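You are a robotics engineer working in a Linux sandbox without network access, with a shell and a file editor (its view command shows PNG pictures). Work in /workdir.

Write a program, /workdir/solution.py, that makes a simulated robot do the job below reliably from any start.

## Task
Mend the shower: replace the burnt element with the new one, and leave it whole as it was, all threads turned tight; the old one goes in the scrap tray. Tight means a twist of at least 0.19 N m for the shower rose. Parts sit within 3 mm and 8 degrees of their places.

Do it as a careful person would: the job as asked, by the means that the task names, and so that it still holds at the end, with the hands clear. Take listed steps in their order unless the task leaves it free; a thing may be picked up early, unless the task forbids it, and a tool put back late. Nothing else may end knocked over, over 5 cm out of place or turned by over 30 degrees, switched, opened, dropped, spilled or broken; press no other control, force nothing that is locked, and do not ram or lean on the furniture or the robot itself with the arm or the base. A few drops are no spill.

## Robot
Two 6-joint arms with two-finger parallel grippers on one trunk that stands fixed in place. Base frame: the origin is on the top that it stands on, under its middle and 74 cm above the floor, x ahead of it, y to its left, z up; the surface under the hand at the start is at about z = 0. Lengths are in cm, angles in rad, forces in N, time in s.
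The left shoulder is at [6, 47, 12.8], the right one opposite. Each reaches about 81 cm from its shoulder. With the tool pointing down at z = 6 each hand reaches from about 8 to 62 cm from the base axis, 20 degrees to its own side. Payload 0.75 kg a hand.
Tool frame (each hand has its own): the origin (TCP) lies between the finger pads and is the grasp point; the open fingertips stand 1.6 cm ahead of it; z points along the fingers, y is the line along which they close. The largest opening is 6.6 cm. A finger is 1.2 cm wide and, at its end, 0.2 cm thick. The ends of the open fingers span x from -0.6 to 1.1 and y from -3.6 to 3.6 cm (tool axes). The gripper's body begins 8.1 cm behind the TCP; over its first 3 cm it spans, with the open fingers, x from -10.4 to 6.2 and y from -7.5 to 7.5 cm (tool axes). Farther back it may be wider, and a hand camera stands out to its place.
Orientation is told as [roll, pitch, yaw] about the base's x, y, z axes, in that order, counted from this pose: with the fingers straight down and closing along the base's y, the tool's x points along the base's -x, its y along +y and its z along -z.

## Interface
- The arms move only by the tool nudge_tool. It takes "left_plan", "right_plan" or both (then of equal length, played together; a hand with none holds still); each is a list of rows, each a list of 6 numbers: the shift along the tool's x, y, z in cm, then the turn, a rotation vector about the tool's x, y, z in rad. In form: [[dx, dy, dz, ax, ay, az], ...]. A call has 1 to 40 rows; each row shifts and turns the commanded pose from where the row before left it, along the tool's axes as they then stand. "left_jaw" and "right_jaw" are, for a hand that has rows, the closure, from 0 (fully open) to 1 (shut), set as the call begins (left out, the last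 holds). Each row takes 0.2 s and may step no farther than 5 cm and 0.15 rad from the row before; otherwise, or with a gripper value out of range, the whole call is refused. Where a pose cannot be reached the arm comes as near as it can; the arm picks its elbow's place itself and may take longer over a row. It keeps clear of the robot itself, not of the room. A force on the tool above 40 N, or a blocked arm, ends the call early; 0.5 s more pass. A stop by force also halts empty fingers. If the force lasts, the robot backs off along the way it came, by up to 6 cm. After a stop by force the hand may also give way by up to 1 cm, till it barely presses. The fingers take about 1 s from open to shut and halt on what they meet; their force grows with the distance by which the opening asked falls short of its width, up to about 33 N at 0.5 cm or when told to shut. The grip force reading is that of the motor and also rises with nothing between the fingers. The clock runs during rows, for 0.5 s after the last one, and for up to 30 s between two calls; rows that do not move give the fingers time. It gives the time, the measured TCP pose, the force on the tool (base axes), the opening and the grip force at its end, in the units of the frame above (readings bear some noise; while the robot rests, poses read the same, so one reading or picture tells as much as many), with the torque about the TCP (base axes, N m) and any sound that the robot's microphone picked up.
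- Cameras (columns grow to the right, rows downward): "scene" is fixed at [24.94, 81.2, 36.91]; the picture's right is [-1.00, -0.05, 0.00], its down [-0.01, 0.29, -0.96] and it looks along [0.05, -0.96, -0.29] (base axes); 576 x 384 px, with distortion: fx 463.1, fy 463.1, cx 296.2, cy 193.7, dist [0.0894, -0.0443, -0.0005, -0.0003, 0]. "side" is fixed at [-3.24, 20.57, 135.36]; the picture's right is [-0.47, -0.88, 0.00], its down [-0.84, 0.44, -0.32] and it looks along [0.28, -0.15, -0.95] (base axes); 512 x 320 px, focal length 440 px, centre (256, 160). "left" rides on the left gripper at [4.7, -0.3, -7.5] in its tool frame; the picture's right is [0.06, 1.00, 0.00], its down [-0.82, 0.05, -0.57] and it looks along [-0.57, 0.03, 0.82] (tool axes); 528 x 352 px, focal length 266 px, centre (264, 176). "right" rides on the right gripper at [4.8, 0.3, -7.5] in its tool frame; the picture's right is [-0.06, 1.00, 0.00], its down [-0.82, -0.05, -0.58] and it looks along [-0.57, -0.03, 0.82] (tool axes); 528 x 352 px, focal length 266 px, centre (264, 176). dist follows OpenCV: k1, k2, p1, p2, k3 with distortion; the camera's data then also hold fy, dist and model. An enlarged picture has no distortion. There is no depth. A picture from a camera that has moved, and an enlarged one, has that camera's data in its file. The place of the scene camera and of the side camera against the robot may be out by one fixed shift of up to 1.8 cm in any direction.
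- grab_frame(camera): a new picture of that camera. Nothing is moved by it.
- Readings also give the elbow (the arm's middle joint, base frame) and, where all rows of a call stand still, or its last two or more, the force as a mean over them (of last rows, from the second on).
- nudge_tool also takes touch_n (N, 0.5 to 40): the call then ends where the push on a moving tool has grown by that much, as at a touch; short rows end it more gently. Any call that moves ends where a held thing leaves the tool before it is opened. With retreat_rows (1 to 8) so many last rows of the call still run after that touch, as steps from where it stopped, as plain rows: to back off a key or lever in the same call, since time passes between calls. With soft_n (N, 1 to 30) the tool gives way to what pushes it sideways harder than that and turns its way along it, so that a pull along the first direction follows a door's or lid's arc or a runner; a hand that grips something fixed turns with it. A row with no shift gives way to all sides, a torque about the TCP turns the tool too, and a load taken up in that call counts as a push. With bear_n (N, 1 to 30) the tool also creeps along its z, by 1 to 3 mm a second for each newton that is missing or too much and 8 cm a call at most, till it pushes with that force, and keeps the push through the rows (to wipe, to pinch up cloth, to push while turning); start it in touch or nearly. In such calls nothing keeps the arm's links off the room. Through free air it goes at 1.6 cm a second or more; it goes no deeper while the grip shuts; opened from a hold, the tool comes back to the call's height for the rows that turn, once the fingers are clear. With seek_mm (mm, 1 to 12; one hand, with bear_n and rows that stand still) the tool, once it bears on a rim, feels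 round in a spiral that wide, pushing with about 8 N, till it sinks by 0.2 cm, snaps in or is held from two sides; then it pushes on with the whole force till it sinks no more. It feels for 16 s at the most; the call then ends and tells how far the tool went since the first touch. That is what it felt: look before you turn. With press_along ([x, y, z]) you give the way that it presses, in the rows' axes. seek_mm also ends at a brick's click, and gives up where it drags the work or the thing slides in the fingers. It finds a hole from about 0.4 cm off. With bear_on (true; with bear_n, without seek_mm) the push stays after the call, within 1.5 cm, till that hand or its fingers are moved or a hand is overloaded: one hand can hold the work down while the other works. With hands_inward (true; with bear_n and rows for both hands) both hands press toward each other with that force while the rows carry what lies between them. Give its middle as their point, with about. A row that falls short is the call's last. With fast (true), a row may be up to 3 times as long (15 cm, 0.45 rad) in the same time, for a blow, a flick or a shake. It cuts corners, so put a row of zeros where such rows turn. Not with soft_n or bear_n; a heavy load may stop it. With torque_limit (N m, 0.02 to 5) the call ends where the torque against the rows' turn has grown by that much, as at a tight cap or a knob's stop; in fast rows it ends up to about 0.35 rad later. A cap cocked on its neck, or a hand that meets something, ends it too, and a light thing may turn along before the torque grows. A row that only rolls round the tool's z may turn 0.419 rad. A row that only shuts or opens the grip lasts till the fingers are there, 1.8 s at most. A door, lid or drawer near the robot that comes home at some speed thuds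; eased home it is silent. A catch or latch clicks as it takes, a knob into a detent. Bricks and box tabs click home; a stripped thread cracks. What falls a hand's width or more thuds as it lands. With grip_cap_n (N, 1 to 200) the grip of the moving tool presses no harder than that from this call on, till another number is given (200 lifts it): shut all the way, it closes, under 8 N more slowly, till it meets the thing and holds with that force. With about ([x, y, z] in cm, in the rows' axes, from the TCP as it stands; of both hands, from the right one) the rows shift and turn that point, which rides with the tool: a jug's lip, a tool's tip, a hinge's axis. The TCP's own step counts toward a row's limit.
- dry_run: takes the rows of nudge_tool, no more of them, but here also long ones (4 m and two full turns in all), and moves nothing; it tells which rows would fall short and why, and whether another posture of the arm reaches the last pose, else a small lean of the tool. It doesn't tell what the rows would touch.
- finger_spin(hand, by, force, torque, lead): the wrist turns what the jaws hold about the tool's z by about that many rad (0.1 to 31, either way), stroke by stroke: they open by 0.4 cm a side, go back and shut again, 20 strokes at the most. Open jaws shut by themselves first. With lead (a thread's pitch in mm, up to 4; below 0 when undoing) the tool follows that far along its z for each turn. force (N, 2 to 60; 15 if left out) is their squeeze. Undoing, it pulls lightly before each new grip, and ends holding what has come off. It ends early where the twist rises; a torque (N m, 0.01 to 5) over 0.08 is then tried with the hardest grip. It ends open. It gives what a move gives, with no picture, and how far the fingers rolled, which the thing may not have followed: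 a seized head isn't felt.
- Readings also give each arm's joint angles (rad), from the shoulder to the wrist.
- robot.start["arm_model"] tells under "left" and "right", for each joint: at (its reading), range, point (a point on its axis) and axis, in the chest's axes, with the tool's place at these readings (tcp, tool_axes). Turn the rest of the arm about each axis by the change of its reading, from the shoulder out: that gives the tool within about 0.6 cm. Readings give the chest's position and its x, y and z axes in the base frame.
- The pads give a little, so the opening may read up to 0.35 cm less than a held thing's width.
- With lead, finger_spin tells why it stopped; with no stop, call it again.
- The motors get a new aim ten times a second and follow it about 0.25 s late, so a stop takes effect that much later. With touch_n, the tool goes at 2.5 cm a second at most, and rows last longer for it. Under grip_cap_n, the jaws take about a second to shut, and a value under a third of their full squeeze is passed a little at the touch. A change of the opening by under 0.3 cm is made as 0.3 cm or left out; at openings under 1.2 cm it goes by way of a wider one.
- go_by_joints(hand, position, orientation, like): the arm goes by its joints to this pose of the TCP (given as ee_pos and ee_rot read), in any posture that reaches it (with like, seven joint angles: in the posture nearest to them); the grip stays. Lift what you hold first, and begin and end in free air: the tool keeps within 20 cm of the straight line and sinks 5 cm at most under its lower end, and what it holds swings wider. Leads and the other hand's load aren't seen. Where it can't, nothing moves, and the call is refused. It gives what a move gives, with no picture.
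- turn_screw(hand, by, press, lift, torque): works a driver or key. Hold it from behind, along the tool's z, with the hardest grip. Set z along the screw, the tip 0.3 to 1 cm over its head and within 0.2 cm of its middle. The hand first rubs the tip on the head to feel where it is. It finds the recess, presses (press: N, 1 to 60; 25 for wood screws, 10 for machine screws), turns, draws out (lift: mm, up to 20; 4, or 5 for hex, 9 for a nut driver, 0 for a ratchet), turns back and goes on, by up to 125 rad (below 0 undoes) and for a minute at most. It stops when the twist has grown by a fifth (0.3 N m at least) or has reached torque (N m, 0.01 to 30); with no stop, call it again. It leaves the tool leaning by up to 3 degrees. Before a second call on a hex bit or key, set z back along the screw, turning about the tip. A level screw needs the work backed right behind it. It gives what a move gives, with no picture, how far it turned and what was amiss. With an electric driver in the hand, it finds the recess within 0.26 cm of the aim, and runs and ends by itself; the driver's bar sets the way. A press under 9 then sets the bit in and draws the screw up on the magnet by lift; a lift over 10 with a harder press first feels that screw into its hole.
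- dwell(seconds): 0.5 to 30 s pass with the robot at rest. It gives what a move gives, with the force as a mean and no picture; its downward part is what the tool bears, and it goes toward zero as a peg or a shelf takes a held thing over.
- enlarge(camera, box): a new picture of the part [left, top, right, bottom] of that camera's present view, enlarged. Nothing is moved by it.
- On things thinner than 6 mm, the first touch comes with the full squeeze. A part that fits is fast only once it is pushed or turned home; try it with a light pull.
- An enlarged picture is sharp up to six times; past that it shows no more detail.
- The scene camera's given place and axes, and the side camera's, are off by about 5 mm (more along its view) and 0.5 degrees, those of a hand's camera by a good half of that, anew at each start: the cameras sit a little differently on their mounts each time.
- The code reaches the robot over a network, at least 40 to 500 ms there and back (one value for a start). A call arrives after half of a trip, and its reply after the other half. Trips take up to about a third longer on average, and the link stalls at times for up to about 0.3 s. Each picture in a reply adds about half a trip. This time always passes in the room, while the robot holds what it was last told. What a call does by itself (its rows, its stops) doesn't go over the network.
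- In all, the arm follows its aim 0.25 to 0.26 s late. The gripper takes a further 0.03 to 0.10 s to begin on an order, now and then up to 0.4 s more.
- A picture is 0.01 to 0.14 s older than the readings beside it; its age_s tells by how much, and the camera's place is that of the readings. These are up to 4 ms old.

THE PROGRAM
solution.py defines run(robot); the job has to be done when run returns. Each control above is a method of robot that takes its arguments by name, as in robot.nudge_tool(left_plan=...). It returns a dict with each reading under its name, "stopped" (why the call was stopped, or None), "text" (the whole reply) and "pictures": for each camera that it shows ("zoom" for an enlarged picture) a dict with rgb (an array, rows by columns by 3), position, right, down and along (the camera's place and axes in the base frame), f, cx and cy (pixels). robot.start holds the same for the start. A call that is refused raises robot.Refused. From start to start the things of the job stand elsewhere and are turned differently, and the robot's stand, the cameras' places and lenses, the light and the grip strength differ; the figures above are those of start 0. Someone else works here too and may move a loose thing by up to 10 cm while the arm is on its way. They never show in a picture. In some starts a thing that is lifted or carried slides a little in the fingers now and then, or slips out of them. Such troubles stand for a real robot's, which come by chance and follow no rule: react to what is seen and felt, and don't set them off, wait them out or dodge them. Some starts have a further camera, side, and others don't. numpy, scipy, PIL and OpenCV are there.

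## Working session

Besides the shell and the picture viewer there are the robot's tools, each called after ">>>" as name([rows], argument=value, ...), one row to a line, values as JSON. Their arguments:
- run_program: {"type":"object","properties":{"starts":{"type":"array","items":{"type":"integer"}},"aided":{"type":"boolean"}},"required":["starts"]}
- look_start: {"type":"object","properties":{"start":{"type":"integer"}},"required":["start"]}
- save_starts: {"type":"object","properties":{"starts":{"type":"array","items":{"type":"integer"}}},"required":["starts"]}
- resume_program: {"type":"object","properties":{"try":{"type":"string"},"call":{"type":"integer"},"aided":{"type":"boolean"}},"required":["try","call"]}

Start 0 reads:
time: 0.0
left_ee_pos: [27.98, 7.8, 29.71]
left_ee_rot: [0.012, 0.005, -0.002]
left_contact_force: [0.7, -0.6, -0.2]
left_ft_torque: [-0.04, -0.02, 0.02]
left_grip_width: 6.59
left_gripper_force: 0.0
left_joint angles: [1.059, 0.421, 0.0, 0.742, 0.0, 1.993, 1.058]
left_elbow: [14.6, 31.6, 37.8]
right_ee_pos: [29.95, -19.0, 29.82]
right_ee_rot: [-0.008, 0.007, 0.002]
right_contact_force: [-1.1, -0.1, -1.3]
right_ft_torque: [0.01, -0.06, -0.02]
right_grip_width: 6.59
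right_gripper_force: 0.0
right_joint angles: [0.864, 0.07, 0.0, 1.25, 0.0, 1.834, 0.86]
right_elbow: [11.2, -40.9, 42.28]
chest position: [-0.01, 0.0, 12.79]
chest axes: [[1.0, -0.0002, 0.0], [0.0002, 1.0, 0.0], [0.0, 0.0, 1.0]]
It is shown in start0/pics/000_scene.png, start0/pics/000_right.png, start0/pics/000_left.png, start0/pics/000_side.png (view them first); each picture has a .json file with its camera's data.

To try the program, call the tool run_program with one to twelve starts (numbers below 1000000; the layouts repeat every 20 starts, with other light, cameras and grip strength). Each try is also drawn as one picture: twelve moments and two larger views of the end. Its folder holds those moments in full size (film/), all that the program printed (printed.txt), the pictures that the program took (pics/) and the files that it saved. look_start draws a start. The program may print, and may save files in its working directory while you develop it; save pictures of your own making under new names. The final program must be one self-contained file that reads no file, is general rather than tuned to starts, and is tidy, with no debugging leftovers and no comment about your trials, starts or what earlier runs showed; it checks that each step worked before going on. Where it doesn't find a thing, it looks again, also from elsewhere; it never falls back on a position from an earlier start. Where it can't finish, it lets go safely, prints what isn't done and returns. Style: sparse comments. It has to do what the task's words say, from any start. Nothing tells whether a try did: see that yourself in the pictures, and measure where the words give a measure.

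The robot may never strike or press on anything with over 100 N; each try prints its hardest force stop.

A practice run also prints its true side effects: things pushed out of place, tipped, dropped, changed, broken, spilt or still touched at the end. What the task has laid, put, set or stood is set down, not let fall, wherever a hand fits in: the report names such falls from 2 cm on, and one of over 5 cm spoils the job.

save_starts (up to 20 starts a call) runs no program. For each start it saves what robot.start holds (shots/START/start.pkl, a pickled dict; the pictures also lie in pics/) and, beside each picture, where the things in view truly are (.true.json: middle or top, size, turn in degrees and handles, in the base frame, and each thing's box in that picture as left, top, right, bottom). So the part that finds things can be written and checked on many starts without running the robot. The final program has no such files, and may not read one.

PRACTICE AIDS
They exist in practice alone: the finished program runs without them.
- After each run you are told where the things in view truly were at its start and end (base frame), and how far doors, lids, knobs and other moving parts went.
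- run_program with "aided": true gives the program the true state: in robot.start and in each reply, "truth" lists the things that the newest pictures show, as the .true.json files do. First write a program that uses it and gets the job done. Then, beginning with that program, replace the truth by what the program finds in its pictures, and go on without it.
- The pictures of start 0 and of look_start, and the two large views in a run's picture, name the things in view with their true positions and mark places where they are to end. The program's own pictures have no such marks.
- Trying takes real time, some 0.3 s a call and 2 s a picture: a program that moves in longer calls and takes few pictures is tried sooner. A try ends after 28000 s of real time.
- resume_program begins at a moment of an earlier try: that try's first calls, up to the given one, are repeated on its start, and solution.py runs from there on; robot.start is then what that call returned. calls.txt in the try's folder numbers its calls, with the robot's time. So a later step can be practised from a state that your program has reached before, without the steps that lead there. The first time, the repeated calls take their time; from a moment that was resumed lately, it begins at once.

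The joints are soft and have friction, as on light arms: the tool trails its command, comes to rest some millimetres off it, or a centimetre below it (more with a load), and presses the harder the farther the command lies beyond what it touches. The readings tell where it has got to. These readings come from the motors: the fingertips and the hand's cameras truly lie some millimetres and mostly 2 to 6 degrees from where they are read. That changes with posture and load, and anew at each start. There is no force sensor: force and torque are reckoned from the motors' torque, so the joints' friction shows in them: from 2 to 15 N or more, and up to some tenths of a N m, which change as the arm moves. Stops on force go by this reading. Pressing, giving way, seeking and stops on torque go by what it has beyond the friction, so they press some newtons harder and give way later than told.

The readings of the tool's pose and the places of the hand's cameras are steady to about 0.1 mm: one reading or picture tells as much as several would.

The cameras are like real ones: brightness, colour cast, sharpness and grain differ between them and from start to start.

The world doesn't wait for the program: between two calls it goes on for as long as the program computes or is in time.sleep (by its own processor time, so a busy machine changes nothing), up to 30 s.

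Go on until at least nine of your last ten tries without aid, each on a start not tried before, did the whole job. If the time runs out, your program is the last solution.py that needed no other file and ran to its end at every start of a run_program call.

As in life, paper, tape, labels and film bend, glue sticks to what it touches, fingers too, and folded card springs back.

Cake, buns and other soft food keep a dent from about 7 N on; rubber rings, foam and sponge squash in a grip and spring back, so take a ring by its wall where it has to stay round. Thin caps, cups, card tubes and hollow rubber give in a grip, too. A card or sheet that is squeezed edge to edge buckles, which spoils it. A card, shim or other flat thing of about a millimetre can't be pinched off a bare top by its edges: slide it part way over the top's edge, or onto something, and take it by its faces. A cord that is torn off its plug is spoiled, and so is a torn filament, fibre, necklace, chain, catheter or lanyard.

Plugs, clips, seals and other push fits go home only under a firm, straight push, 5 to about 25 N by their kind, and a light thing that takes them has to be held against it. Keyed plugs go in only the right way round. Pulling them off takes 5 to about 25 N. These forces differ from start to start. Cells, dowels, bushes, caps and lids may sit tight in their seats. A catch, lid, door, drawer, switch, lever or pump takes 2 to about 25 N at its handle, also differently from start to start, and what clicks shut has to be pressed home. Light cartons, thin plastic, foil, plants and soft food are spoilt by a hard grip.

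```bash
cd /workdir; ls -laR . | head -50; cat start0/pics/*.json; nproc; free -g; python3 -V
```

```text
.:
total 16
drwxr-xr-x  4 agent agent 4096 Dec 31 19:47 .
drwxr-xr-x 22 root  root  4096 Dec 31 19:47 ..
drwxr-xr-x  2 agent agent 4096 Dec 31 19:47 pics
drwxr-xr-x  3 agent agent 4096 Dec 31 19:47 start0

./pics:
total 8
drwxr-xr-x 2 agent agent 4096 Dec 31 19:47 .
drwxr-xr-x 4 agent agent 4096 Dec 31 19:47 ..

./start0:
total 12
drwxr-xr-x 3 agent agent 4096 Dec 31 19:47 .
drwxr-xr-x 4 agent agent 4096 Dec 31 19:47 ..
drwxr-xr-x 2 agent agent 4096 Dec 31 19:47 pics

./start0/pics:
total 1144
drwxr-xr-x 2 agent agent   4096 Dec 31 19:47 .
drwxr-xr-x 3 agent agent   4096 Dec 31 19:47 ..
-rw-r--r-- 1 agent agent    193 Jan  1  1970 000_left.json
-rw-r--r-- 1 agent agent 260273 Jan  1  1970 000_left.png
-rw-r--r-- 1 agent agent    196 Jan  1  1970 000_right.json
-rw-r--r-- 1 agent agent 279602 Jan  1  1970 000_right.png
-rw-r--r-- 1 agent agent    273 Jan  1  1970 000_scene.json
-rw-r--r-- 1 agent agent 308758 Jan  1  1970 000_scene.png
-rw-r--r-- 1 agent agent    197 Jan  1  1970 000_side.json
-rw-r--r-- 1 agent agent 289924 Jan  1  1970 000_side.png
{"position": [23.32, 7.43, 37.29], "right": [-0.0596, 0.9981, 0.0109], "down": [0.8198, 0.0426, 0.5711], "along": [0.5696, 0.043, -0.8208], "f": 265.7, "cx": 264.0, "cy": 176.0, "age_s": 0.045}{"position": [25.25, -18.7, 37.4], "right": [0.0565, 0.9984, -0.0104], "down": [0.8205, -0.0404, 0.5702], "along": [0.5688, -0.0408, -0.8214], "f": 265.7, "cx": 264.0, "cy": 176.0, "age_s": 0.018}{"position": [24.94, 81.2, 36.91], "right": [-0.9988, -0.0479, 0.0], "down": [-0.0137, 0.286, -0.9581], "along": [0.0459, -0.957, -0.2863], "f": 463.1, "cx": 296.2, "cy": 193.7, "fy": 463.1, "dist": [0.0894, -0.0443, -0.0005, -0.0003, 0],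 "model": "radial", "age_s": 0.037}{"position": [-3.24, 20.57, 135.36], "right": [-0.4677, -0.8839, 0.0], "down": [-0.8369, 0.4429, -0.3217], "along": [0.2844, -0.1505, -0.9468], "f": 439.6, "cx": 256.0, "cy": 160.0, "age_s": 0.014}2
               total        used        free      shared  buff/cache   available
Mem:               3           0           3           0           0           3
Swap:              0           0           0
Python 3.13.15
```

View /workdir/start0/pics/000_scene.png

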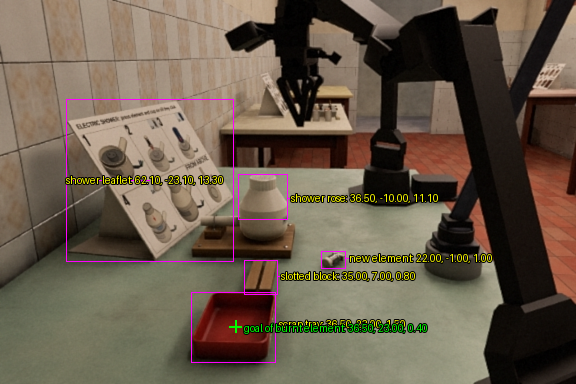

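View /workdir/start0/pics/000_right.png

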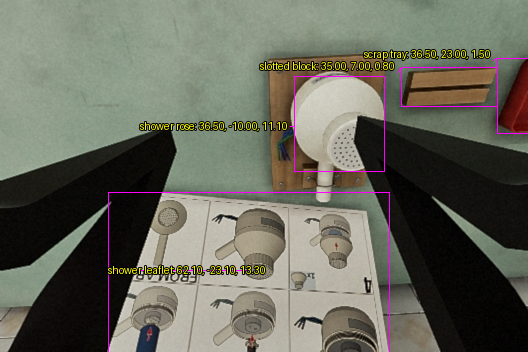

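View /workdir/start0/pics/000_left.png

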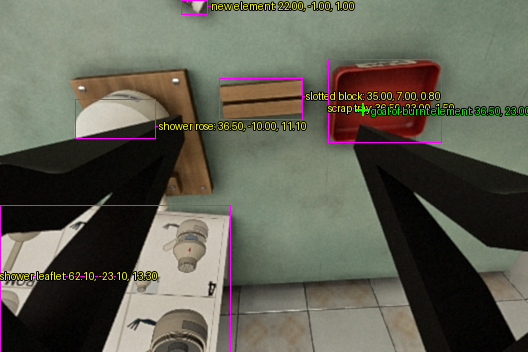

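View /workdir/start0/pics/000_side.png

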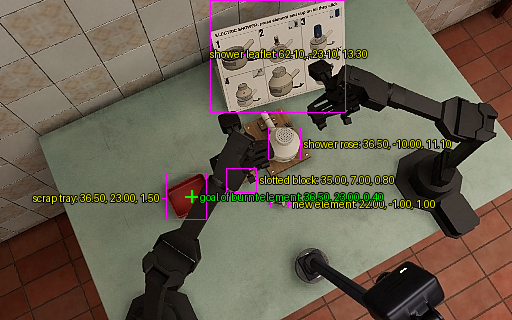

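>>> save_starts(starts=[0,1,2,3,4,5,6,7,8,9,10,11,12,13,14,15,16,17,18,19])

```text
shots/0: start.pkl, pics/000_scene.true.json, pics/000_right.true.json, pics/000_left.true.json, pics/000_side.true.json
shots/1: start.pkl, pics/000_scene.true.json, pics/000_right.true.json, pics/000_left.true.json, pics/000_side.true.json
shots/2: start.pkl, pics/000_scene.true.json, pics/000_right.true.json, pics/000_left.true.json, pics/000_side.true.json
shots/3: start.pkl, pics/000_scene.true.json, pics/000_right.true.json, pics/000_left.true.json, pics/000_side.true.json
shots/4: start.pkl, pics/000_scene.true.json, pics/000_right.true.json, pics/000_left.true.json, pics/000_side.true.json
shots/5: start.pkl, pics/000_scene.true.json, pics/000_right.true.json, pics/000_left.true.json, pics/000_side.true.json
shots/6: start.pkl, pics/000_scene.true.json, pics/000_right.true.json, pics/000_left.true.json, pics/000_side.true.json
shots/7: start.pkl, pics/000_scene.true.json, pics/000_right.true.json, pics/000_left.true.json, pics/000_side.true.json
shots/8: start.pkl, pics/000_scene.true.json, pics/000_right.true.json, pics/000_left.true.json, pics/000_side.true.json
shots/9: start.pkl, pics/000_scene.true.json, pics/000_right.true.json, pics/000_left.true.json, pics/000_side.true.json
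shots/10: start.pkl, pics/000_scene.true.json, pics/000_right.true.json, pics/000_left.true.json, pics/000_side.true.json
shots/11: start.pkl, pics/000_scene.true.json, pics/000_right.true.json, pics/000_left.true.json, pics/000_side.true.json
shots/12: start.pkl, pics/000_scene.true.json, pics/000_right.true.json, pics/000_left.true.json, pics/000_side.true.json
shots/13: start.pkl, pics/000_scene.true.json, pics/000_right.true.json, pics/000_left.true.json, pics/000_side.true.json
shots/14: start.pkl, pics/000_scene.true.json, pics/000_right.true.json, pics/000_left.true.json, pics/000_side.true.json
shots/15: start.pkl, pics/000_scene.true.json, pics/000_right.true.json, pics/000_left.true.json, pics/000_side.true.json
shots/16: start.pkl, pics/000_scene.true.json, pics/000_right.true.json, pics/000_left.true.json, pics/000_side.true.json
shots/17: start.pkl, pics/000_scene.true.json, pics/000_right.true.json, pics/000_left.true.json, pics/000_side.true.json
shots/18: start.pkl, pics/000_scene.true.json, pics/000_right.true.json, pics/000_left.true.json, pics/000_side.true.json
shots/19: start.pkl, pics/000_scene.true.json, pics/000_right.true.json, pics/000_left.true.json, pics/000_side.true.json
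```

```bash
cd /workdir; cat > solution.py <<'EOF'
import numpy as np
def run(robot):
    s = robot.start
    for k,v in s.items():
        if k!='pictures': print(k, v)
    print({k:[kk for kk in v] for k,v in s['pictures'].items()})
    r = robot.enlarge(camera='scene', box=[60,90,240,270]); print(r['text'])
    robot.enlarge(camera='scene', box=[180,160,310,270])
    robot.enlarge(camera='scene', box=[305,240,365,280])
    robot.enlarge(camera='scene', box=[225,250,300,300])
    robot.enlarge(camera='side', box=[205,0,350,115])
    robot.enlarge(camera='side', box=[210,10,290,70])
    robot.enlarge(camera='side', box=[270,0,350,60])
    robot.enlarge(camera='side', box=[215,55,295,115])
    robot.enlarge(camera='side', box=[245,105,325,180])
    robot.enlarge(camera='right', box=[110,190,400,352])
    robot.enlarge(camera='right', box=[260,50,410,210])
EOF
```

```text
(no output)
```

>>> run_program(starts=[0], aided=true)

```text
start 0: the program ran to its end; ended at 3 s after 11 calls; force stops 0; side effects: none; picture: runs/002_start0/film.png
truly, at the start (base frame, cm): new element middle [22.0, -1.0, 1.0], turned 143.0 degrees; shower rose middle [36.5, -10.0, 11.1], turned -90.0 degrees; shower scrap top [36.5, 23.0, 0.4], turned -90.0 degrees; slotted block middle [35.0, 7.0, 0.8], turned -90.0 degrees; scrap tray middle [36.5, 23.0, 1.5], turned -90.0 degrees; shower leaflet middle [62.1, -23.1, 13.3], turned -100.0 degrees
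truly, at the end (base frame, cm): new element middle [22.0, -1.0, 1.0], turned 143.0 degrees; shower rose middle [36.5, -10.0, 11.1], turned -90.0 degrees; shower scrap top [36.5, 23.0, 0.4], turned -90.0 degrees; slotted block middle [35.0, 7.0, 0.8], turned -90.0 degrees; scrap tray middle [36.5, 23.0, 1.5], turned -90.0 degrees; shower leaflet middle [62.1, -23.1, 13.3], turned -100.0 degrees
ower rose', 'centre': [36.5, -10.0, 11.1], 'size': [10.0, 10.0, 7.2], 'yaw': -90.0, 'tilt': 0, 'foot_top_z': [7.5, 14.7]}, {'name': 'shower scrap', 'top': [36.5, 23.0, 0.4], 'size': [12.4, 9.4], 'yaw': -90.0}, {'name': 'slotted block', 'centre': [35.0, 7.0, 0.8], 'size': [11.0, 4.4, 1.5], 'yaw': -90.0, 'tilt': 0, 'foot_top_z': [0.0, 1.5]}, {'name': 'scrap tray', 'centre': [36.5, 23.0, 1.5], 'size': [13.0, 10.0, 3.0], 'yaw': -90.0, 'tilt': 0, 'foot_top_z': [0.0, 3.0]}, {'name': 'shower leaflet', 'centre': [62.1, -23.1, 13.3], 'size': [42.0, 19.3, 26.5], 'yaw': -100.0, 'tilt': 0, 'foot_top_z': [0.0, 26.5]}]
arm_model {'left': {'at': [1.05994, 0.4201, 0.0, 0.74211, -0.00035, 1.99264, 1.05767], 'range': [[-3.05433, 3.05433], [-1.81514, 1.22173], [0.0, 0.0], [0.03491, 3.10669], [-3.05433, 3.05433], [-1.8326, 2.19911], [-3.05433, 3.05433]], 'point': [[6.0, 47.0, -4.8], [6.0, 47.0, 0.0], [6.0, 47.0, 0.0], [14.64, 31.58, 24.97], [23.61, 15.57, 32.91], [28.1, 7.57, 36.89], [28.03, 7.69, 26.41]], 'axis': [[0.0, 0.0, -1.0], [0.8724, 0.4889, 0.0], [0.0, 0.0, 0.0], [0.8724, 0.4889, 0.0], [-0.4486, 0.8005, -0.3974], [0.8723, 0.489, 0.0003], [0.0062, -0.0117, 0.9999]], 'slides': [False, False, False, False, False, False, False], 'tcp': [27.98, 7.8, 16.91], 'tool_axes': [[-1.0, 0.0014, 0.0055], [0.0014, 0.9999, 0.0117], [-0.0054, 0.0117, -0.9999]]}, 'right': {'at': [0.86376, 0.06999, 0.0, 1.24913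, -0.0007, 1.83417, 0.86115], 'range': [[-3.05433, 3.05433], [-1.81514, 1.22173], [0.0, 0.0], [0.03491, 3.10669], [-3.05433, 3.05433], [-1.8326, 2.19911], [-3.05433, 3.05433]], 'point': [[6.0, -47.0, -4.8], [6.0, -47.0, 0.0], [6.0, -47.0, 0.0], [11.22, -40.89, 29.51], [23.8, -26.16, 34.49], [30.09, -18.8, 36.98], [30.02, -18.89, 26.51]], 'axis': [[0.0, 0.0, 1.0], [-0.7603, 0.6495, 0.0], [0.0, 0.0, 0.0], [-0.7603, 0.6495, 0.0], [0.6291, 0.7364, 0.249], [-0.7602, 0.6496, -0.0006], [-0.0071, -0.0093, -0.9999]], 'slides': [False, False, False, False, False, False, False], 'tcp': [29.96, -18.98, 17.01], 'tool_axes': [[-1.0, -0.0017, 0.0063], [-0.0018, 1.0, -0.0093], [-0.0063, -0.0093, -0.9999]]}}
{'scene': ['position', 'right', 'down', 'along', 'f', 'cx', 'cy', 'fy', 'dist', 'model', 'age_s', 'rgb'], 'right': ['position', 'right', 'down', 'along', 'f', 'cx', 'cy', 'age_s', 'rgb'], 'left': ['position', 'right', 'down', 'along', 'f', 'cx', 'cy', 'age_s', 'rgb'], 'side': ['position', 'right', 'down', 'along', 'f', 'cx', 'cy', 'age_s', 'rgb']}
2.14 times; it has an f, cx and cy of its own
```

```bash
cd /workdir; ls -R runs | head -60; cat runs/002_start0/printed.txt | head -40; cat runs/002_start0/calls.txt; for i in $(seq 0 19); do echo == $i; cat shots/$i/pics/000_side.true.json | python3 -c "
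import json,sys
d=json.load(sys.stdin)
for t in (d if isinstance(d,list) else d['things']): print(t)"; done
```

```text
runs:
002_start0

runs/002_start0:
calls.txt
film
film.png
pics
printed.txt
solution.py

runs/002_start0/film:
00_0s.png
01_0s.png
02_0s.png
03_0s.png
04_0s.png
05_0s.png
06_3s.png
07_3s.png
08_3s.png
09_3s.png
10_3s.png
11_3s.png

runs/002_start0/pics:
000_left.json
000_left.png
000_right.json
000_right.png
000_scene.json
000_scene.png
000_side.json
000_side.png
001_zoom.json
001_zoom.png
002_zoom.json
002_zoom.png
003_zoom.json
003_zoom.png
004_zoom.json
004_zoom.png
005_zoom.json
005_zoom.png
006_zoom.json
006_zoom.png
007_zoom.json
007_zoom.png
008_zoom.json
008_zoom.png
009_zoom.json
009_zoom.png
010_zoom.json
010_zoom.png
011_zoom.json
011_zoom.png
stopped None
text time: 0.0
left_ee_pos: [27.98, 7.8, 29.71]
left_ee_rot: [0.012, 0.005, -0.002]
left_contact_force: [0.7, -0.6, -0.2]
left_ft_torque: [-0.04, -0.02, 0.02]
left_grip_width: 6.59
left_gripper_force: 0.0
left_joint angles: [1.059, 0.421, 0.0, 0.742, 0.0, 1.993, 1.058]
left_elbow: [14.6, 31.6, 37.8]
right_ee_pos: [29.95, -19.0, 29.82]
right_ee_rot: [-0.008, 0.007, 0.002]
right_contact_force: [-1.1, -0.1, -1.3]
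right_ft_torque: [0.01, -0.06, -0.02]
right_grip_width: 6.59
right_gripper_force: 0.0
right_joint angles: [0.864, 0.07, 0.0, 1.25, 0.0, 1.834, 0.86]
right_elbow: [11.2, -40.9, 42.28]
chest position: [-0.01, 0.0, 12.79]
chest axes: [[1.0, -0.0002, 0.0], [0.0002, 1.0, 0.0], [0.0, 0.0, 1.0]]
time 0.0
left_ee_pos [27.98, 7.8, 29.71]
left_ee_rot [0.012, 0.005, -0.002]
left_contact_force [0.7, -0.6, -0.2]
left_ft_torque [-0.04, -0.02, 0.02]
left_grip_width 6.59
left_gripper_force 0.0
left_joint angles [1.059, 0.421, 0.0, 0.742, 0.0, 1.993, 1.058]
left_elbow [14.6, 31.6, 37.8]
right_ee_pos [29.95, -19.0, 29.82]
right_ee_rot [-0.008, 0.007, 0.002]
right_contact_force [-1.1, -0.1, -1.3]
right_ft_torque [0.01, -0.06, -0.02]
right_grip_width 6.59
right_gripper_force 0.0
right_joint angles [0.864, 0.07, 0.0, 1.25, 0.0, 1.834, 0.86]
right_elbow [11.2, -40.9, 42.28]
chest position [-0.01, 0.0, 12.79]
chest axes [[1.0, -0.0002, 0.0], [0.0002, 1.0, 0.0], [0.0, 0.0, 1.0]]
truth [{'name': 'new element', 'centre': [22.0, -1.0, 1.0], 'size': [2.6, 1.9, 5.4], 'yaw': 143.0, 'tilt': 90, 'foot_top_z': [0.0, 1.9]}, {'name': 'shower rose', 'centre': [36.5, -10.0, 11.1], 'size': [10.0, 10.0, 7.2], 'yaw': -90.0, 'tilt': 0, 'foot_top_z': [7.5, 14.7]}, {'name': 'shower scrap', 'top': [36.5, 23.0, 0.4], 'size': [12.4, 9.4], 'yaw': -90.0}, {'name': 'slotted block', 'centre': [35.0, 7.0, 0.8], 'size': [11.0, 4.4, 1.5], 'yaw': -90.0, 'tilt': 0, 'foot_top_z': [0.0, 1.5]}, {'name': 'scrap tray', 'centre': [36.5, 23.0, 1.5], 'size': [13.0, 10.0, 3.0], 'yaw': -90.0, 'tilt': 0, 'foot_top_z': [0.0, 3.0]}, {'name': 'shower leaflet', 'centre': [62.1, -23.1, 13.3], 'size': [42.0, 19.3, 26.5], 'yaw': -100.0, 'tilt': 0, 'foot_top_z': [0.0, 26.5]}]
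1 0.1 s enlarge
2 0.3 s enlarge
3 0.6 s enlarge
4 0.8 s enlarge
5 1.1 s enlarge
6 1.3 s enlarge
7 1.6 s enlarge
8 1.8 s enlarge
9 2.0 s enlarge
10 2.3 s enlarge
11 2.5 s enlarge
== 0
{'name': 'new element', 'centre': [22.0, -1.0, 1.0], 'size': [2.6, 1.9, 5.4], 'yaw': 143.0, 'tilt': 90, 'foot_top_z': [0.0, 1.9], 'box': [270, 197, 288, 207]}
{'name': 'shower rose', 'centre': [36.5, -10.0, 11.1], 'size': [10.0, 10.0, 7.2], 'yaw': -90.0, 'tilt': 0, 'foot_top_z': [7.5, 14.7], 'box': [268, 127, 300, 159]}
{'name': 'shower scrap', 'top': [36.5, 23.0, 0.4], 'size': [12.4, 9.4], 'yaw': -90.0}
{'name': 'slotted block', 'centre': [35.0, 7.0, 0.8], 'size': [11.0, 4.4, 1.5], 'yaw': -90.0, 'tilt': 0, 'foot_top_z': [0.0, 1.5], 'box': [226, 168, 256, 192]}
{'name': 'scrap tray', 'centre': [36.5, 23.0, 1.5], 'size': [13.0, 10.0, 3.0], 'yaw': -90.0, 'tilt': 0, 'foot_top_z': [0.0, 3.0], 'box': [166, 173, 206, 219]}
{'name': 'shower leaflet', 'centre': [62.1, -23.1, 13.3], 'size': [42.0, 19.3, 26.5], 'yaw': -100.0, 'tilt': 0, 'foot_top_z': [0.0, 26.5], 'box': [210, 0, 345, 112]}
== 1
{'name': 'new element', 'centre': [33.7, 2.2, 1.0], 'size': [2.6, 1.9, 5.4], 'yaw': -113.0, 'tilt': 90, 'foot_top_z': [0.0, 1.9], 'box': [245, 231, 262, 255]}
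{'name': 'shower rose', 'centre': [26.5, -10.0, 11.1], 'size': [10.0, 10.0, 7.2], 'yaw': -90.0, 'tilt': 0, 'foot_top_z': [7.5, 14.7], 'box': [177, 179, 223, 225]}
{'name': 'shower scrap', 'top': [26.5, 23.0, 0.4], 'size': [12.4, 9.4], 'yaw': -90.0}
{'name': 'slotted block', 'centre': [25.0, 7.0, 0.8], 'size': [11.0, 4.4, 1.5], 'yaw': -90.0, 'tilt': 0, 'foot_top_z': [0.0, 1.5], 'box': [252, 197, 281, 217]}
{'name': 'scrap tray', 'centre': [26.5, 23.0, 1.5], 'size': [13.0, 10.0, 3.0], 'yaw': -90.0, 'tilt': 0, 'foot_top_z': [0.0, 3.0], 'box': [315, 194, 374, 241]}
{'name': 'shower leaflet', 'centre': [53.6, -1.3, 13.3], 'size': [42.0, 19.3, 26.5], 'yaw': -81.0, 'tilt': 0, 'foot_top_z': [0.0, 26.5], 'box': [123, 279, 338, 320]}
== 2
{'name': 'new element', 'centre': [21.1, -10.2, 1.0], 'size': [2.6, 1.9, 5.4], 'yaw': 51.0, 'tilt': 90, 'foot_top_z': [0.0, 1.9], 'box': [327, 182, 340, 200]}
{'name': 'shower rose', 'centre': [36.5, -15.0, 11.1], 'size': [10.0, 10.0, 7.2], 'yaw': -90.0, 'tilt': 0, 'foot_top_z': [7.5, 14.7], 'box': [323, 116, 358, 150]}
{'name': 'shower scrap', 'top': [36.5, 18.0, 0.4], 'size': [12.4, 9.4], 'yaw': -90.0}
{'name': 'shower leaflet', 'centre': [65.7, -21.7, 13.3], 'size': [42.0, 19.3, 26.5], 'yaw': -88.0, 'tilt': 0, 'foot_top_z': [0.0, 26.5], 'box': [263, 0, 411, 96]}
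{'name': 'slotted block', 'centre': [35.0, 2.0, 0.8], 'size': [11.0, 4.4, 1.5], 'yaw': -90.0, 'tilt': 0, 'foot_top_z': [0.0, 1.5], 'box': [265, 146, 303, 167]}
{'name': 'scrap tray', 'centre': [36.5, 18.0, 1.5], 'size': [13.0, 10.0, 3.0], 'yaw': -90.0, 'tilt': 0, 'foot_top_z': [0.0, 3.0], 'box': [208, 142, 255, 182]}
== 3
{'name': 'new element', 'centre': [19.6, 2.2, 1.0], 'size': [2.6, 1.9, 5.4], 'yaw': -38.0, 'tilt': 90, 'foot_top_z': [0.0, 1.9], 'box': [283, 178, 301, 192]}
{'name': 'shower rose', 'centre': [36.5, -5.0, 11.1], 'size': [10.0, 10.0, 7.2], 'yaw': -90.0, 'tilt': 0, 'foot_top_z': [7.5, 14.7], 'box': [295, 106, 329, 141]}
{'name': 'shower scrap', 'top': [36.5, 28.0, 0.4], 'size': [12.4, 9.4], 'yaw': -90.0}
{'name': 'slotted block', 'centre': [35.0, 12.0, 0.8], 'size': [11.0, 4.4, 1.5], 'yaw': -90.0, 'tilt': 0, 'foot_top_z': [0.0, 1.5]}
{'name': 'scrap tray', 'centre': [36.5, 28.0, 1.5], 'size': [13.0, 10.0, 3.0], 'yaw': -90.0, 'tilt': 0, 'foot_top_z': [0.0, 3.0], 'box': [180, 121, 225, 158]}
{'name': 'shower leaflet', 'centre': [64.4, 1.3, 13.3], 'size': [42.0, 19.3, 26.5], 'yaw': -99.0, 'tilt': 0, 'foot_top_z': [0.0, 26.5], 'box': [204, 0, 365, 79]}
== 4
{'name': 'new element', 'centre': [29.3, -6.2, 1.0], 'size': [2.6, 1.9, 5.4], 'yaw': 88.0, 'tilt': 90, 'foot_top_z': [0.0, 1.9], 'box': [318, 187, 328, 205]}
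{'name': 'shower rose', 'centre': [36.5, -15.0, 11.1], 'size': [10.0, 10.0, 7.2], 'yaw': -90.0, 'tilt': 0, 'foot_top_z': [7.5, 14.7], 'box': [344, 158, 380, 193]}
{'name': 'shower scrap', 'top': [36.5, 18.0, 0.4], 'size': [12.4, 9.4], 'yaw': -90.0}
{'name': 'slotted block', 'centre': [35.0, 2.0, 0.8], 'size': [11.0, 4.4, 1.5], 'yaw': -90.0, 'tilt': 0, 'foot_top_z': [0.0, 1.5], 'box': [282, 163, 319, 183]}
{'name': 'shower leaflet', 'centre': [63.3, -10.7, 13.3], 'size': [42.0, 19.3, 26.5], 'yaw': -95.0, 'tilt': 0, 'foot_top_z': [0.0, 26.5], 'box': [284, 19, 466, 142]}
{'name': 'scrap tray', 'centre': [36.5, 18.0, 1.5], 'size': [13.0, 10.0, 3.0], 'yaw': -90.0, 'tilt': 0, 'foot_top_z': [0.0, 3.0], 'box': [228, 139, 274, 177]}
== 5
{'name': 'new element', 'centre': [37.8, 3.8, 1.0], 'size': [2.6, 1.9, 5.4], 'yaw': 161.0, 'tilt': 90, 'foot_top_z': [0.0, 1.9], 'box': [264, 121, 276, 138]}
{'name': 'shower rose', 'centre': [26.5, -15.0, 11.1], 'size': [10.0, 10.0, 7.2], 'yaw': -90.0, 'tilt': 0, 'foot_top_z': [7.5, 14.7], 'box': [272, 170, 308, 206]}
{'name': 'shower scrap', 'top': [26.5, 18.0, 0.4], 'size': [12.4, 9.4], 'yaw': -90.0}
{'name': 'slotted block', 'centre': [25.0, 2.0, 0.8], 'size': [11.0, 4.4, 1.5], 'yaw': -90.0, 'tilt': 0, 'foot_top_z': [0.0, 1.5], 'box': [228, 144, 263, 178]}
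{'name': 'scrap tray', 'centre': [26.5, 18.0, 1.5], 'size': [13.0, 10.0, 3.0], 'yaw': -90.0, 'tilt': 0, 'foot_top_z': [0.0, 3.0], 'box': [189, 100, 237, 146]}
{'name': 'shower leaflet', 'centre': [55.6, -11.2, 13.3], 'size': [42.0, 19.3, 26.5], 'yaw': -86.0, 'tilt': 0, 'foot_top_z': [0.0, 26.5], 'box': [274, 27, 439, 188]}
== 6
{'name': 'new element', 'centre': [20.6, -7.5, 1.0], 'size': [2.6, 1.9, 5.4], 'yaw': 35.0, 'tilt': 90, 'foot_top_z': [0.0, 1.9], 'box': [278, 139, 292, 155]}
{'name': 'shower rose', 'centre': [36.5, -15.0, 11.1], 'size': [10.0, 10.0, 7.2], 'yaw': -90.0, 'tilt': 0, 'foot_top_z': [7.5, 14.7], 'box': [219, 104, 252, 137]}
{'name': 'shower scrap', 'top': [36.5, 18.0, 0.4], 'size': [12.4, 9.4], 'yaw': -90.0}
{'name': 'slotted block', 'centre': [35.0, 2.0, 0.8], 'size': [11.0, 4.4, 1.5], 'yaw': -90.0, 'tilt': 0, 'foot_top_z': [0.0, 1.5], 'box': [235, 160, 249, 182]}
{'name': 'scrap tray', 'centre': [36.5, 18.0, 1.5], 'size': [13.0, 10.0, 3.0], 'yaw': -90.0, 'tilt': 0, 'foot_top_z': [0.0, 3.0], 'box': [221, 206, 253, 249]}
{'name': 'shower leaflet', 'centre': [61.2, -24.0, 13.3], 'size': [42.0, 19.3, 26.5], 'yaw': -103.0, 'tilt': 0, 'foot_top_z': [0.0, 26.5], 'box': [90, 0, 205, 167]}
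== 7
{'name': 'new element', 'centre': [42.3, 4.9, 1.0], 'size': [2.6, 1.9, 5.4], 'yaw': -92.0, 'tilt': 90, 'foot_top_z': [0.0, 1.9], 'box': [213, 226, 235, 246]}
{'name': 'shower rose', 'centre': [36.5, -15.0, 11.1], 'size': [10.0, 10.0, 7.2], 'yaw': -90.0, 'tilt': 0, 'foot_top_z': [7.5, 14.7], 'box': [171, 117, 219, 165]}
{'name': 'shower scrap', 'top': [36.5, 18.0, 0.4], 'size': [12.4, 9.4], 'yaw': -90.0}
{'name': 'slotted block', 'centre': [35.0, 2.0, 0.8], 'size': [11.0, 4.4, 1.5], 'yaw': -90.0, 'tilt': 0, 'foot_top_z': [0.0, 1.5], 'box': [225, 181, 261, 221]}
{'name': 'scrap tray', 'centre': [36.5, 18.0, 1.5], 'size': [13.0, 10.0, 3.0], 'yaw': -90.0, 'tilt': 0, 'foot_top_z': [0.0, 3.0], 'box': [247, 236, 316, 311]}
{'name': 'shower leaflet', 'centre': [62.0, -11.8, 13.3], 'size': [42.0, 19.3, 26.5], 'yaw': -95.0, 'tilt': 0, 'foot_top_z': [0.0, 26.5], 'box': [0, 121, 192, 320]}
== 8
{'name': 'new element', 'centre': [45.8, 1.1, 1.0], 'size': [2.6, 1.9, 5.4], 'yaw': 77.0, 'tilt': 90, 'foot_top_z': [0.0, 1.9], 'box': [226, 113, 241, 136]}
{'name': 'shower rose', 'centre': [36.5, -15.0, 11.1], 'size': [10.0, 10.0, 7.2], 'yaw': -90.0, 'tilt': 0, 'foot_top_z': [7.5, 14.7], 'box': [280, 134, 325, 181]}
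{'name': 'shower scrap', 'top': [36.5, 18.0, 0.4], 'size': [12.4, 9.4], 'yaw': -90.0}
{'name': 'slotted block', 'centre': [35.0, 2.0, 0.8], 'size': [11.0, 4.4, 1.5], 'yaw': -90.0, 'tilt': 0, 'foot_top_z': [0.0, 1.5], 'box': [202, 158, 251, 179]}
{'name': 'scrap tray', 'centre': [36.5, 18.0, 1.5], 'size': [13.0, 10.0, 3.0], 'yaw': -90.0, 'tilt': 0, 'foot_top_z': [0.0, 3.0], 'box': [133, 143, 188, 181]}
{'name': 'shower leaflet', 'centre': [63.3, -21.2, 13.3], 'size': [42.0, 19.3, 26.5], 'yaw': -95.0, 'tilt': 0, 'foot_top_z': [0.0, 26.5], 'box': [238, 0, 454, 109]}
== 9
{'name': 'new element', 'centre': [35.0, -5.0, 1.0], 'size': [2.6, 1.9, 5.4], 'yaw': 99.0, 'tilt': 90, 'foot_top_z': [0.0, 1.9], 'box': [275, 160, 285, 180]}
{'name': 'shower rose', 'centre': [36.5, -15.0, 11.1], 'size': [10.0, 10.0, 7.2], 'yaw': -90.0, 'tilt': 0, 'foot_top_z': [7.5, 14.7], 'box': [301, 145, 342, 185]}
{'name': 'shower scrap', 'top': [36.5, 18.0, 0.4], 'size': [12.4, 9.4], 'yaw': -90.0}
{'name': 'shower leaflet', 'centre': [62.8, -19.8, 13.3], 'size': [42.0, 19.3, 26.5], 'yaw': -86.0, 'tilt': 0, 'foot_top_z': [0.0, 26.5], 'box': [270, 8, 462, 123]}
{'name': 'scrap tray', 'centre': [36.5, 18.0, 1.5], 'size': [13.0, 10.0, 3.0], 'yaw': -90.0, 'tilt': 0, 'foot_top_z': [0.0, 3.0], 'box': [169, 129, 223, 173]}
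{'name': 'slotted block', 'centre': [35.0, 2.0, 0.8], 'size': [11.0, 4.4, 1.5], 'yaw': -90.0, 'tilt': 0, 'foot_top_z': [0.0, 1.5], 'box': [233, 155, 276, 178]}
== 10
{'name': 'new element', 'centre': [16.1, -8.9, 1.0], 'size': [2.6, 1.9, 5.4], 'yaw': 127.0, 'tilt': 90, 'foot_top_z': [0.0, 1.9], 'box': [255, 146, 274, 158]}
{'name': 'shower rose', 'centre': [31.5, -10.0, 11.1], 'size': [10.0, 10.0, 7.2], 'yaw': -90.0, 'tilt': 0, 'foot_top_z': [7.5, 14.7], 'box': [201, 107, 233, 143]}
{'name': 'shower scrap', 'top': [31.5, 23.0, 0.4], 'size': [12.4, 9.4], 'yaw': -90.0}
{'name': 'slotted block', 'centre': [30.0, 7.0, 0.8], 'size': [11.0, 4.4, 1.5], 'yaw': -90.0, 'tilt': 0, 'foot_top_z': [0.0, 1.5], 'box': [197, 170, 217, 208]}
{'name': 'scrap tray', 'centre': [31.5, 23.0, 1.5], 'size': [13.0, 10.0, 3.0], 'yaw': -90.0, 'tilt': 0, 'foot_top_z': [0.0, 3.0], 'box': [152, 211, 185, 267]}
{'name': 'shower leaflet', 'centre': [56.6, -14.6, 13.3], 'size': [42.0, 19.3, 26.5], 'yaw': -98.0, 'tilt': 0, 'foot_top_z': [0.0, 26.5], 'box': [48, 0, 206, 168]}
== 11
{'name': 'new element', 'centre': [17.3, -9.3, 1.0], 'size': [2.6, 1.9, 5.4], 'yaw': 96.0, 'tilt': 90, 'foot_top_z': [0.0, 1.9], 'box': [267, 180, 287, 193]}
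{'name': 'shower rose', 'centre': [36.5, -15.0, 11.1], 'size': [10.0, 10.0, 7.2], 'yaw': -90.0, 'tilt': 0, 'foot_top_z': [7.5, 14.7], 'box': [207, 112, 244, 149]}
{'name': 'shower scrap', 'top': [36.5, 18.0, 0.4], 'size': [12.4, 9.4], 'yaw': -90.0}
{'name': 'slotted block', 'centre': [35.0, 2.0, 0.8], 'size': [11.0, 4.4, 1.5], 'yaw': -90.0, 'tilt': 0, 'foot_top_z': [0.0, 1.5]}
{'name': 'scrap tray', 'centre': [36.5, 18.0, 1.5], 'size': [13.0, 10.0, 3.0], 'yaw': -90.0, 'tilt': 0, 'foot_top_z': [0.0, 3.0], 'box': [139, 213, 183, 272]}
{'name': 'shower leaflet', 'centre': [64.2, -16.0, 13.3], 'size': [42.0, 19.3, 26.5], 'yaw': -93.0, 'tilt': 0, 'foot_top_z': [0.0, 26.5], 'box': [47, 0, 212, 172]}
== 12
{'name': 'new element', 'centre': [26.9, 2.0, 1.0], 'size': [2.6, 1.9, 5.4], 'yaw': 38.0, 'tilt': 90, 'foot_top_z': [0.0, 1.9], 'box': [245, 180, 263, 193]}
{'name': 'shower rose', 'centre': [36.5, -10.0, 11.1], 'size': [10.0, 10.0, 7.2], 'yaw': -90.0, 'tilt': 0, 'foot_top_z': [7.5, 14.7], 'box': [282, 139, 316, 172]}
{'name': 'shower scrap', 'top': [36.5, 23.0, 0.4], 'size': [12.4, 9.4], 'yaw': -90.0}
{'name': 'slotted block', 'centre': [35.0, 7.0, 0.8], 'size': [11.0, 4.4, 1.5], 'yaw': -90.0, 'tilt': 0, 'foot_top_z': [0.0, 1.5], 'box': [224, 150, 261, 170]}
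{'name': 'scrap tray', 'centre': [36.5, 23.0, 1.5], 'size': [13.0, 10.0, 3.0], 'yaw': -90.0, 'tilt': 0, 'foot_top_z': [0.0, 3.0], 'box': [170, 132, 216, 165]}
{'name': 'shower leaflet', 'centre': [63.5, -13.7, 13.3], 'size': [42.0, 19.3, 26.5], 'yaw': -100.0, 'tilt': 0, 'foot_top_z': [0.0, 26.5], 'box': [250, 10, 410, 129]}
== 13
{'name': 'new element', 'centre': [25.4, 0.1, 1.0], 'size': [2.6, 1.9, 5.4], 'yaw': 127.0, 'tilt': 90, 'foot_top_z': [0.0, 1.9], 'box': [243, 197, 264, 210]}
{'name': 'shower rose', 'centre': [36.5, -15.0, 11.1], 'size': [10.0, 10.0, 7.2], 'yaw': -90.0, 'tilt': 0, 'foot_top_z': [7.5, 14.7], 'box': [258, 111, 298, 150]}
{'name': 'shower scrap', 'top': [36.5, 18.0, 0.4], 'size': [12.4, 9.4], 'yaw': -90.0}
{'name': 'slotted block', 'centre': [35.0, 2.0, 0.8], 'size': [11.0, 4.4, 1.5], 'yaw': -90.0, 'tilt': 0, 'foot_top_z': [0.0, 1.5], 'box': [214, 167, 249, 196]}
{'name': 'scrap tray', 'centre': [36.5, 18.0, 1.5], 'size': [13.0, 10.0, 3.0], 'yaw': -90.0, 'tilt': 0, 'foot_top_z': [0.0, 3.0], 'box': [142, 194, 159, 220]}
{'name': 'shower leaflet', 'centre': [64.3, -5.1, 13.3], 'size': [42.0, 19.3, 26.5], 'yaw': -86.0, 'tilt': 0, 'foot_top_z': [0.0, 26.5], 'box': [80, 0, 271, 150]}
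== 14
{'name': 'new element', 'centre': [12.2, -5.7, 1.0], 'size': [2.6, 1.9, 5.4], 'yaw': 169.0, 'tilt': 90, 'foot_top_z': [0.0, 1.9], 'box': [295, 167, 314, 182]}
{'name': 'shower rose', 'centre': [26.5, -5.0, 11.1], 'size': [10.0, 10.0, 7.2], 'yaw': -90.0, 'tilt': 0, 'foot_top_z': [7.5, 14.7], 'box': [253, 114, 290, 150]}
{'name': 'shower scrap', 'top': [26.5, 28.0, 0.4], 'size': [12.4, 9.4], 'yaw': -90.0}
{'name': 'slotted block', 'centre': [25.0, 12.0, 0.8], 'size': [11.0, 4.4, 1.5], 'yaw': -90.0, 'tilt': 0, 'foot_top_z': [0.0, 1.5], 'box': [209, 162, 249, 198]}
{'name': 'scrap tray', 'centre': [26.5, 28.0, 1.5], 'size': [13.0, 10.0, 3.0], 'yaw': -90.0, 'tilt': 0, 'foot_top_z': [0.0, 3.0], 'box': [152, 192, 209, 238]}
{'name': 'shower leaflet', 'centre': [55.5, -1.6, 13.3], 'size': [42.0, 19.3, 26.5], 'yaw': -90.0, 'tilt': 0, 'foot_top_z': [0.0, 26.5], 'box': [101, 0, 272, 143]}
== 15
{'name': 'new element', 'centre': [48.3, 6.3, 1.0], 'size': [2.6, 1.9, 5.4], 'yaw': -73.0, 'tilt': 90, 'foot_top_z': [0.0, 1.9], 'box': [182, 161, 198, 176]}
{'name': 'shower rose', 'centre': [36.5, -15.0, 11.1], 'size': [10.0, 10.0, 7.2], 'yaw': -90.0, 'tilt': 0, 'foot_top_z': [7.5, 14.7], 'box': [251, 133, 285, 167]}
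{'name': 'shower scrap', 'top': [36.5, 18.0, 0.4], 'size': [12.4, 9.4], 'yaw': -90.0}
{'name': 'slotted block', 'centre': [35.0, 2.0, 0.8], 'size': [11.0, 4.4, 1.5], 'yaw': -90.0, 'tilt': 0, 'foot_top_z': [0.0, 1.5], 'box': [224, 181, 244, 204]}
{'name': 'scrap tray', 'centre': [36.5, 18.0, 1.5], 'size': [13.0, 10.0, 3.0], 'yaw': -90.0, 'tilt': 0, 'foot_top_z': [0.0, 3.0], 'box': [151, 194, 189, 245]}
{'name': 'shower leaflet', 'centre': [64.8, -13.6, 13.3], 'size': [42.0, 19.3, 26.5], 'yaw': -85.0, 'tilt': 0, 'foot_top_z': [0.0, 26.5], 'box': [132, 2, 275, 157]}
== 16
{'name': 'new element', 'centre': [34.4, -5.5, 1.0], 'size': [2.6, 1.9, 5.4], 'yaw': 100.0, 'tilt': 90, 'foot_top_z': [0.0, 1.9], 'box': [236, 159, 253, 173]}
{'name': 'shower rose', 'centre': [36.5, -15.0, 11.1], 'size': [10.0, 10.0, 7.2], 'yaw': -90.0, 'tilt': 0, 'foot_top_z': [7.5, 14.7], 'box': [244, 120, 277, 154]}
{'name': 'shower scrap', 'top': [36.5, 18.0, 0.4], 'size': [12.4, 9.4], 'yaw': -90.0}
{'name': 'slotted block', 'centre': [35.0, 2.0, 0.8], 'size': [11.0, 4.4, 1.5], 'yaw': -90.0, 'tilt': 0, 'foot_top_z': [0.0, 1.5], 'box': [211, 165, 244, 199]}
{'name': 'scrap tray', 'centre': [36.5, 18.0, 1.5], 'size': [13.0, 10.0, 3.0], 'yaw': -90.0, 'tilt': 0, 'foot_top_z': [0.0, 3.0], 'box': [164, 191, 213, 240]}
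{'name': 'shower leaflet', 'centre': [66.6, -17.4, 13.3], 'size': [42.0, 19.3, 26.5], 'yaw': -88.0, 'tilt': 0, 'foot_top_z': [0.0, 26.5], 'box': [113, 0, 262, 140]}
== 17
{'name': 'new element', 'centre': [25.1, -4.9, 1.0], 'size': [2.6, 1.9, 5.4], 'yaw': -112.0, 'tilt': 90, 'foot_top_z': [0.0, 1.9], 'box': [274, 172, 286, 190]}
{'name': 'shower rose', 'centre': [36.5, -10.0, 11.1], 'size': [10.0, 10.0, 7.2], 'yaw': -90.0, 'tilt': 0, 'foot_top_z': [7.5, 14.7], 'box': [252, 122, 285, 154]}
{'name': 'shower scrap', 'top': [36.5, 23.0, 0.4], 'size': [12.4, 9.4], 'yaw': -90.0}
{'name': 'slotted block', 'centre': [35.0, 7.0, 0.8], 'size': [11.0, 4.4, 1.5], 'yaw': -90.0, 'tilt': 0, 'foot_top_z': [0.0, 1.5]}
{'name': 'scrap tray', 'centre': [36.5, 23.0, 1.5], 'size': [13.0, 10.0, 3.0], 'yaw': -90.0, 'tilt': 0, 'foot_top_z': [0.0, 3.0], 'box': [162, 188, 203, 238]}
{'name': 'shower leaflet', 'centre': [62.2, -21.1, 13.3], 'size': [42.0, 19.3, 26.5], 'yaw': -98.0, 'tilt': 0, 'foot_top_z': [0.0, 26.5], 'box': [162, 0, 305, 127]}
== 18
{'name': 'new element', 'centre': [23.5, -14.0, 1.0], 'size': [2.6, 1.9, 5.4], 'yaw': 56.0, 'tilt': 90, 'foot_top_z': [0.0, 1.9], 'box': [332, 192, 347, 212]}
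{'name': 'shower rose', 'centre': [36.5, -15.0, 11.1], 'size': [10.0, 10.0, 7.2], 'yaw': -90.0, 'tilt': 0, 'foot_top_z': [7.5, 14.7], 'box': [325, 130, 363, 167]}
{'name': 'shower scrap', 'top': [36.5, 18.0, 0.4], 'size': [12.4, 9.4], 'yaw': -90.0}
{'name': 'shower leaflet', 'centre': [65.5, -25.4, 13.3], 'size': [42.0, 19.3, 26.5], 'yaw': -88.0, 'tilt': 0, 'foot_top_z': [0.0, 26.5], 'box': [293, 0, 462, 102]}
{'name': 'slotted block', 'centre': [35.0, 2.0, 0.8], 'size': [11.0, 4.4, 1.5], 'yaw': -90.0, 'tilt': 0, 'foot_top_z': [0.0, 1.5], 'box': [260, 156, 300, 173]}
{'name': 'scrap tray', 'centre': [36.5, 18.0, 1.5], 'size': [13.0, 10.0, 3.0], 'yaw': -90.0, 'tilt': 0, 'foot_top_z': [0.0, 3.0], 'box': [200, 142, 247, 178]}
== 19
{'name': 'new element', 'centre': [29.1, 1.4, 1.0], 'size': [2.6, 1.9, 5.4], 'yaw': -1.0, 'tilt': 90, 'foot_top_z': [0.0, 1.9], 'box': [270, 184, 294, 196]}
{'name': 'shower rose', 'centre': [36.5, -5.0, 11.1], 'size': [10.0, 10.0, 7.2], 'yaw': -90.0, 'tilt': 0, 'foot_top_z': [7.5, 14.7], 'box': [289, 123, 336, 170]}
{'name': 'shower scrap', 'top': [36.5, 28.0, 0.4], 'size': [12.4, 9.4], 'yaw': -90.0}
{'name': 'slotted block', 'centre': [35.0, 12.0, 0.8], 'size': [11.0, 4.4, 1.5], 'yaw': -90.0, 'tilt': 0, 'foot_top_z': [0.0, 1.5], 'box': [212, 155, 260, 176]}
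{'name': 'scrap tray', 'centre': [36.5, 28.0, 1.5], 'size': [13.0, 10.0, 3.0], 'yaw': -90.0, 'tilt': 0, 'foot_top_z': [0.0, 3.0], 'box': [136, 134, 197, 179]}
{'name': 'shower leaflet', 'centre': [61.5, 1.8, 13.3], 'size': [42.0, 19.3, 26.5], 'yaw': -84.0, 'tilt': 0, 'foot_top_z': [0.0, 26.5], 'box': [184, 0, 380, 108]}
```

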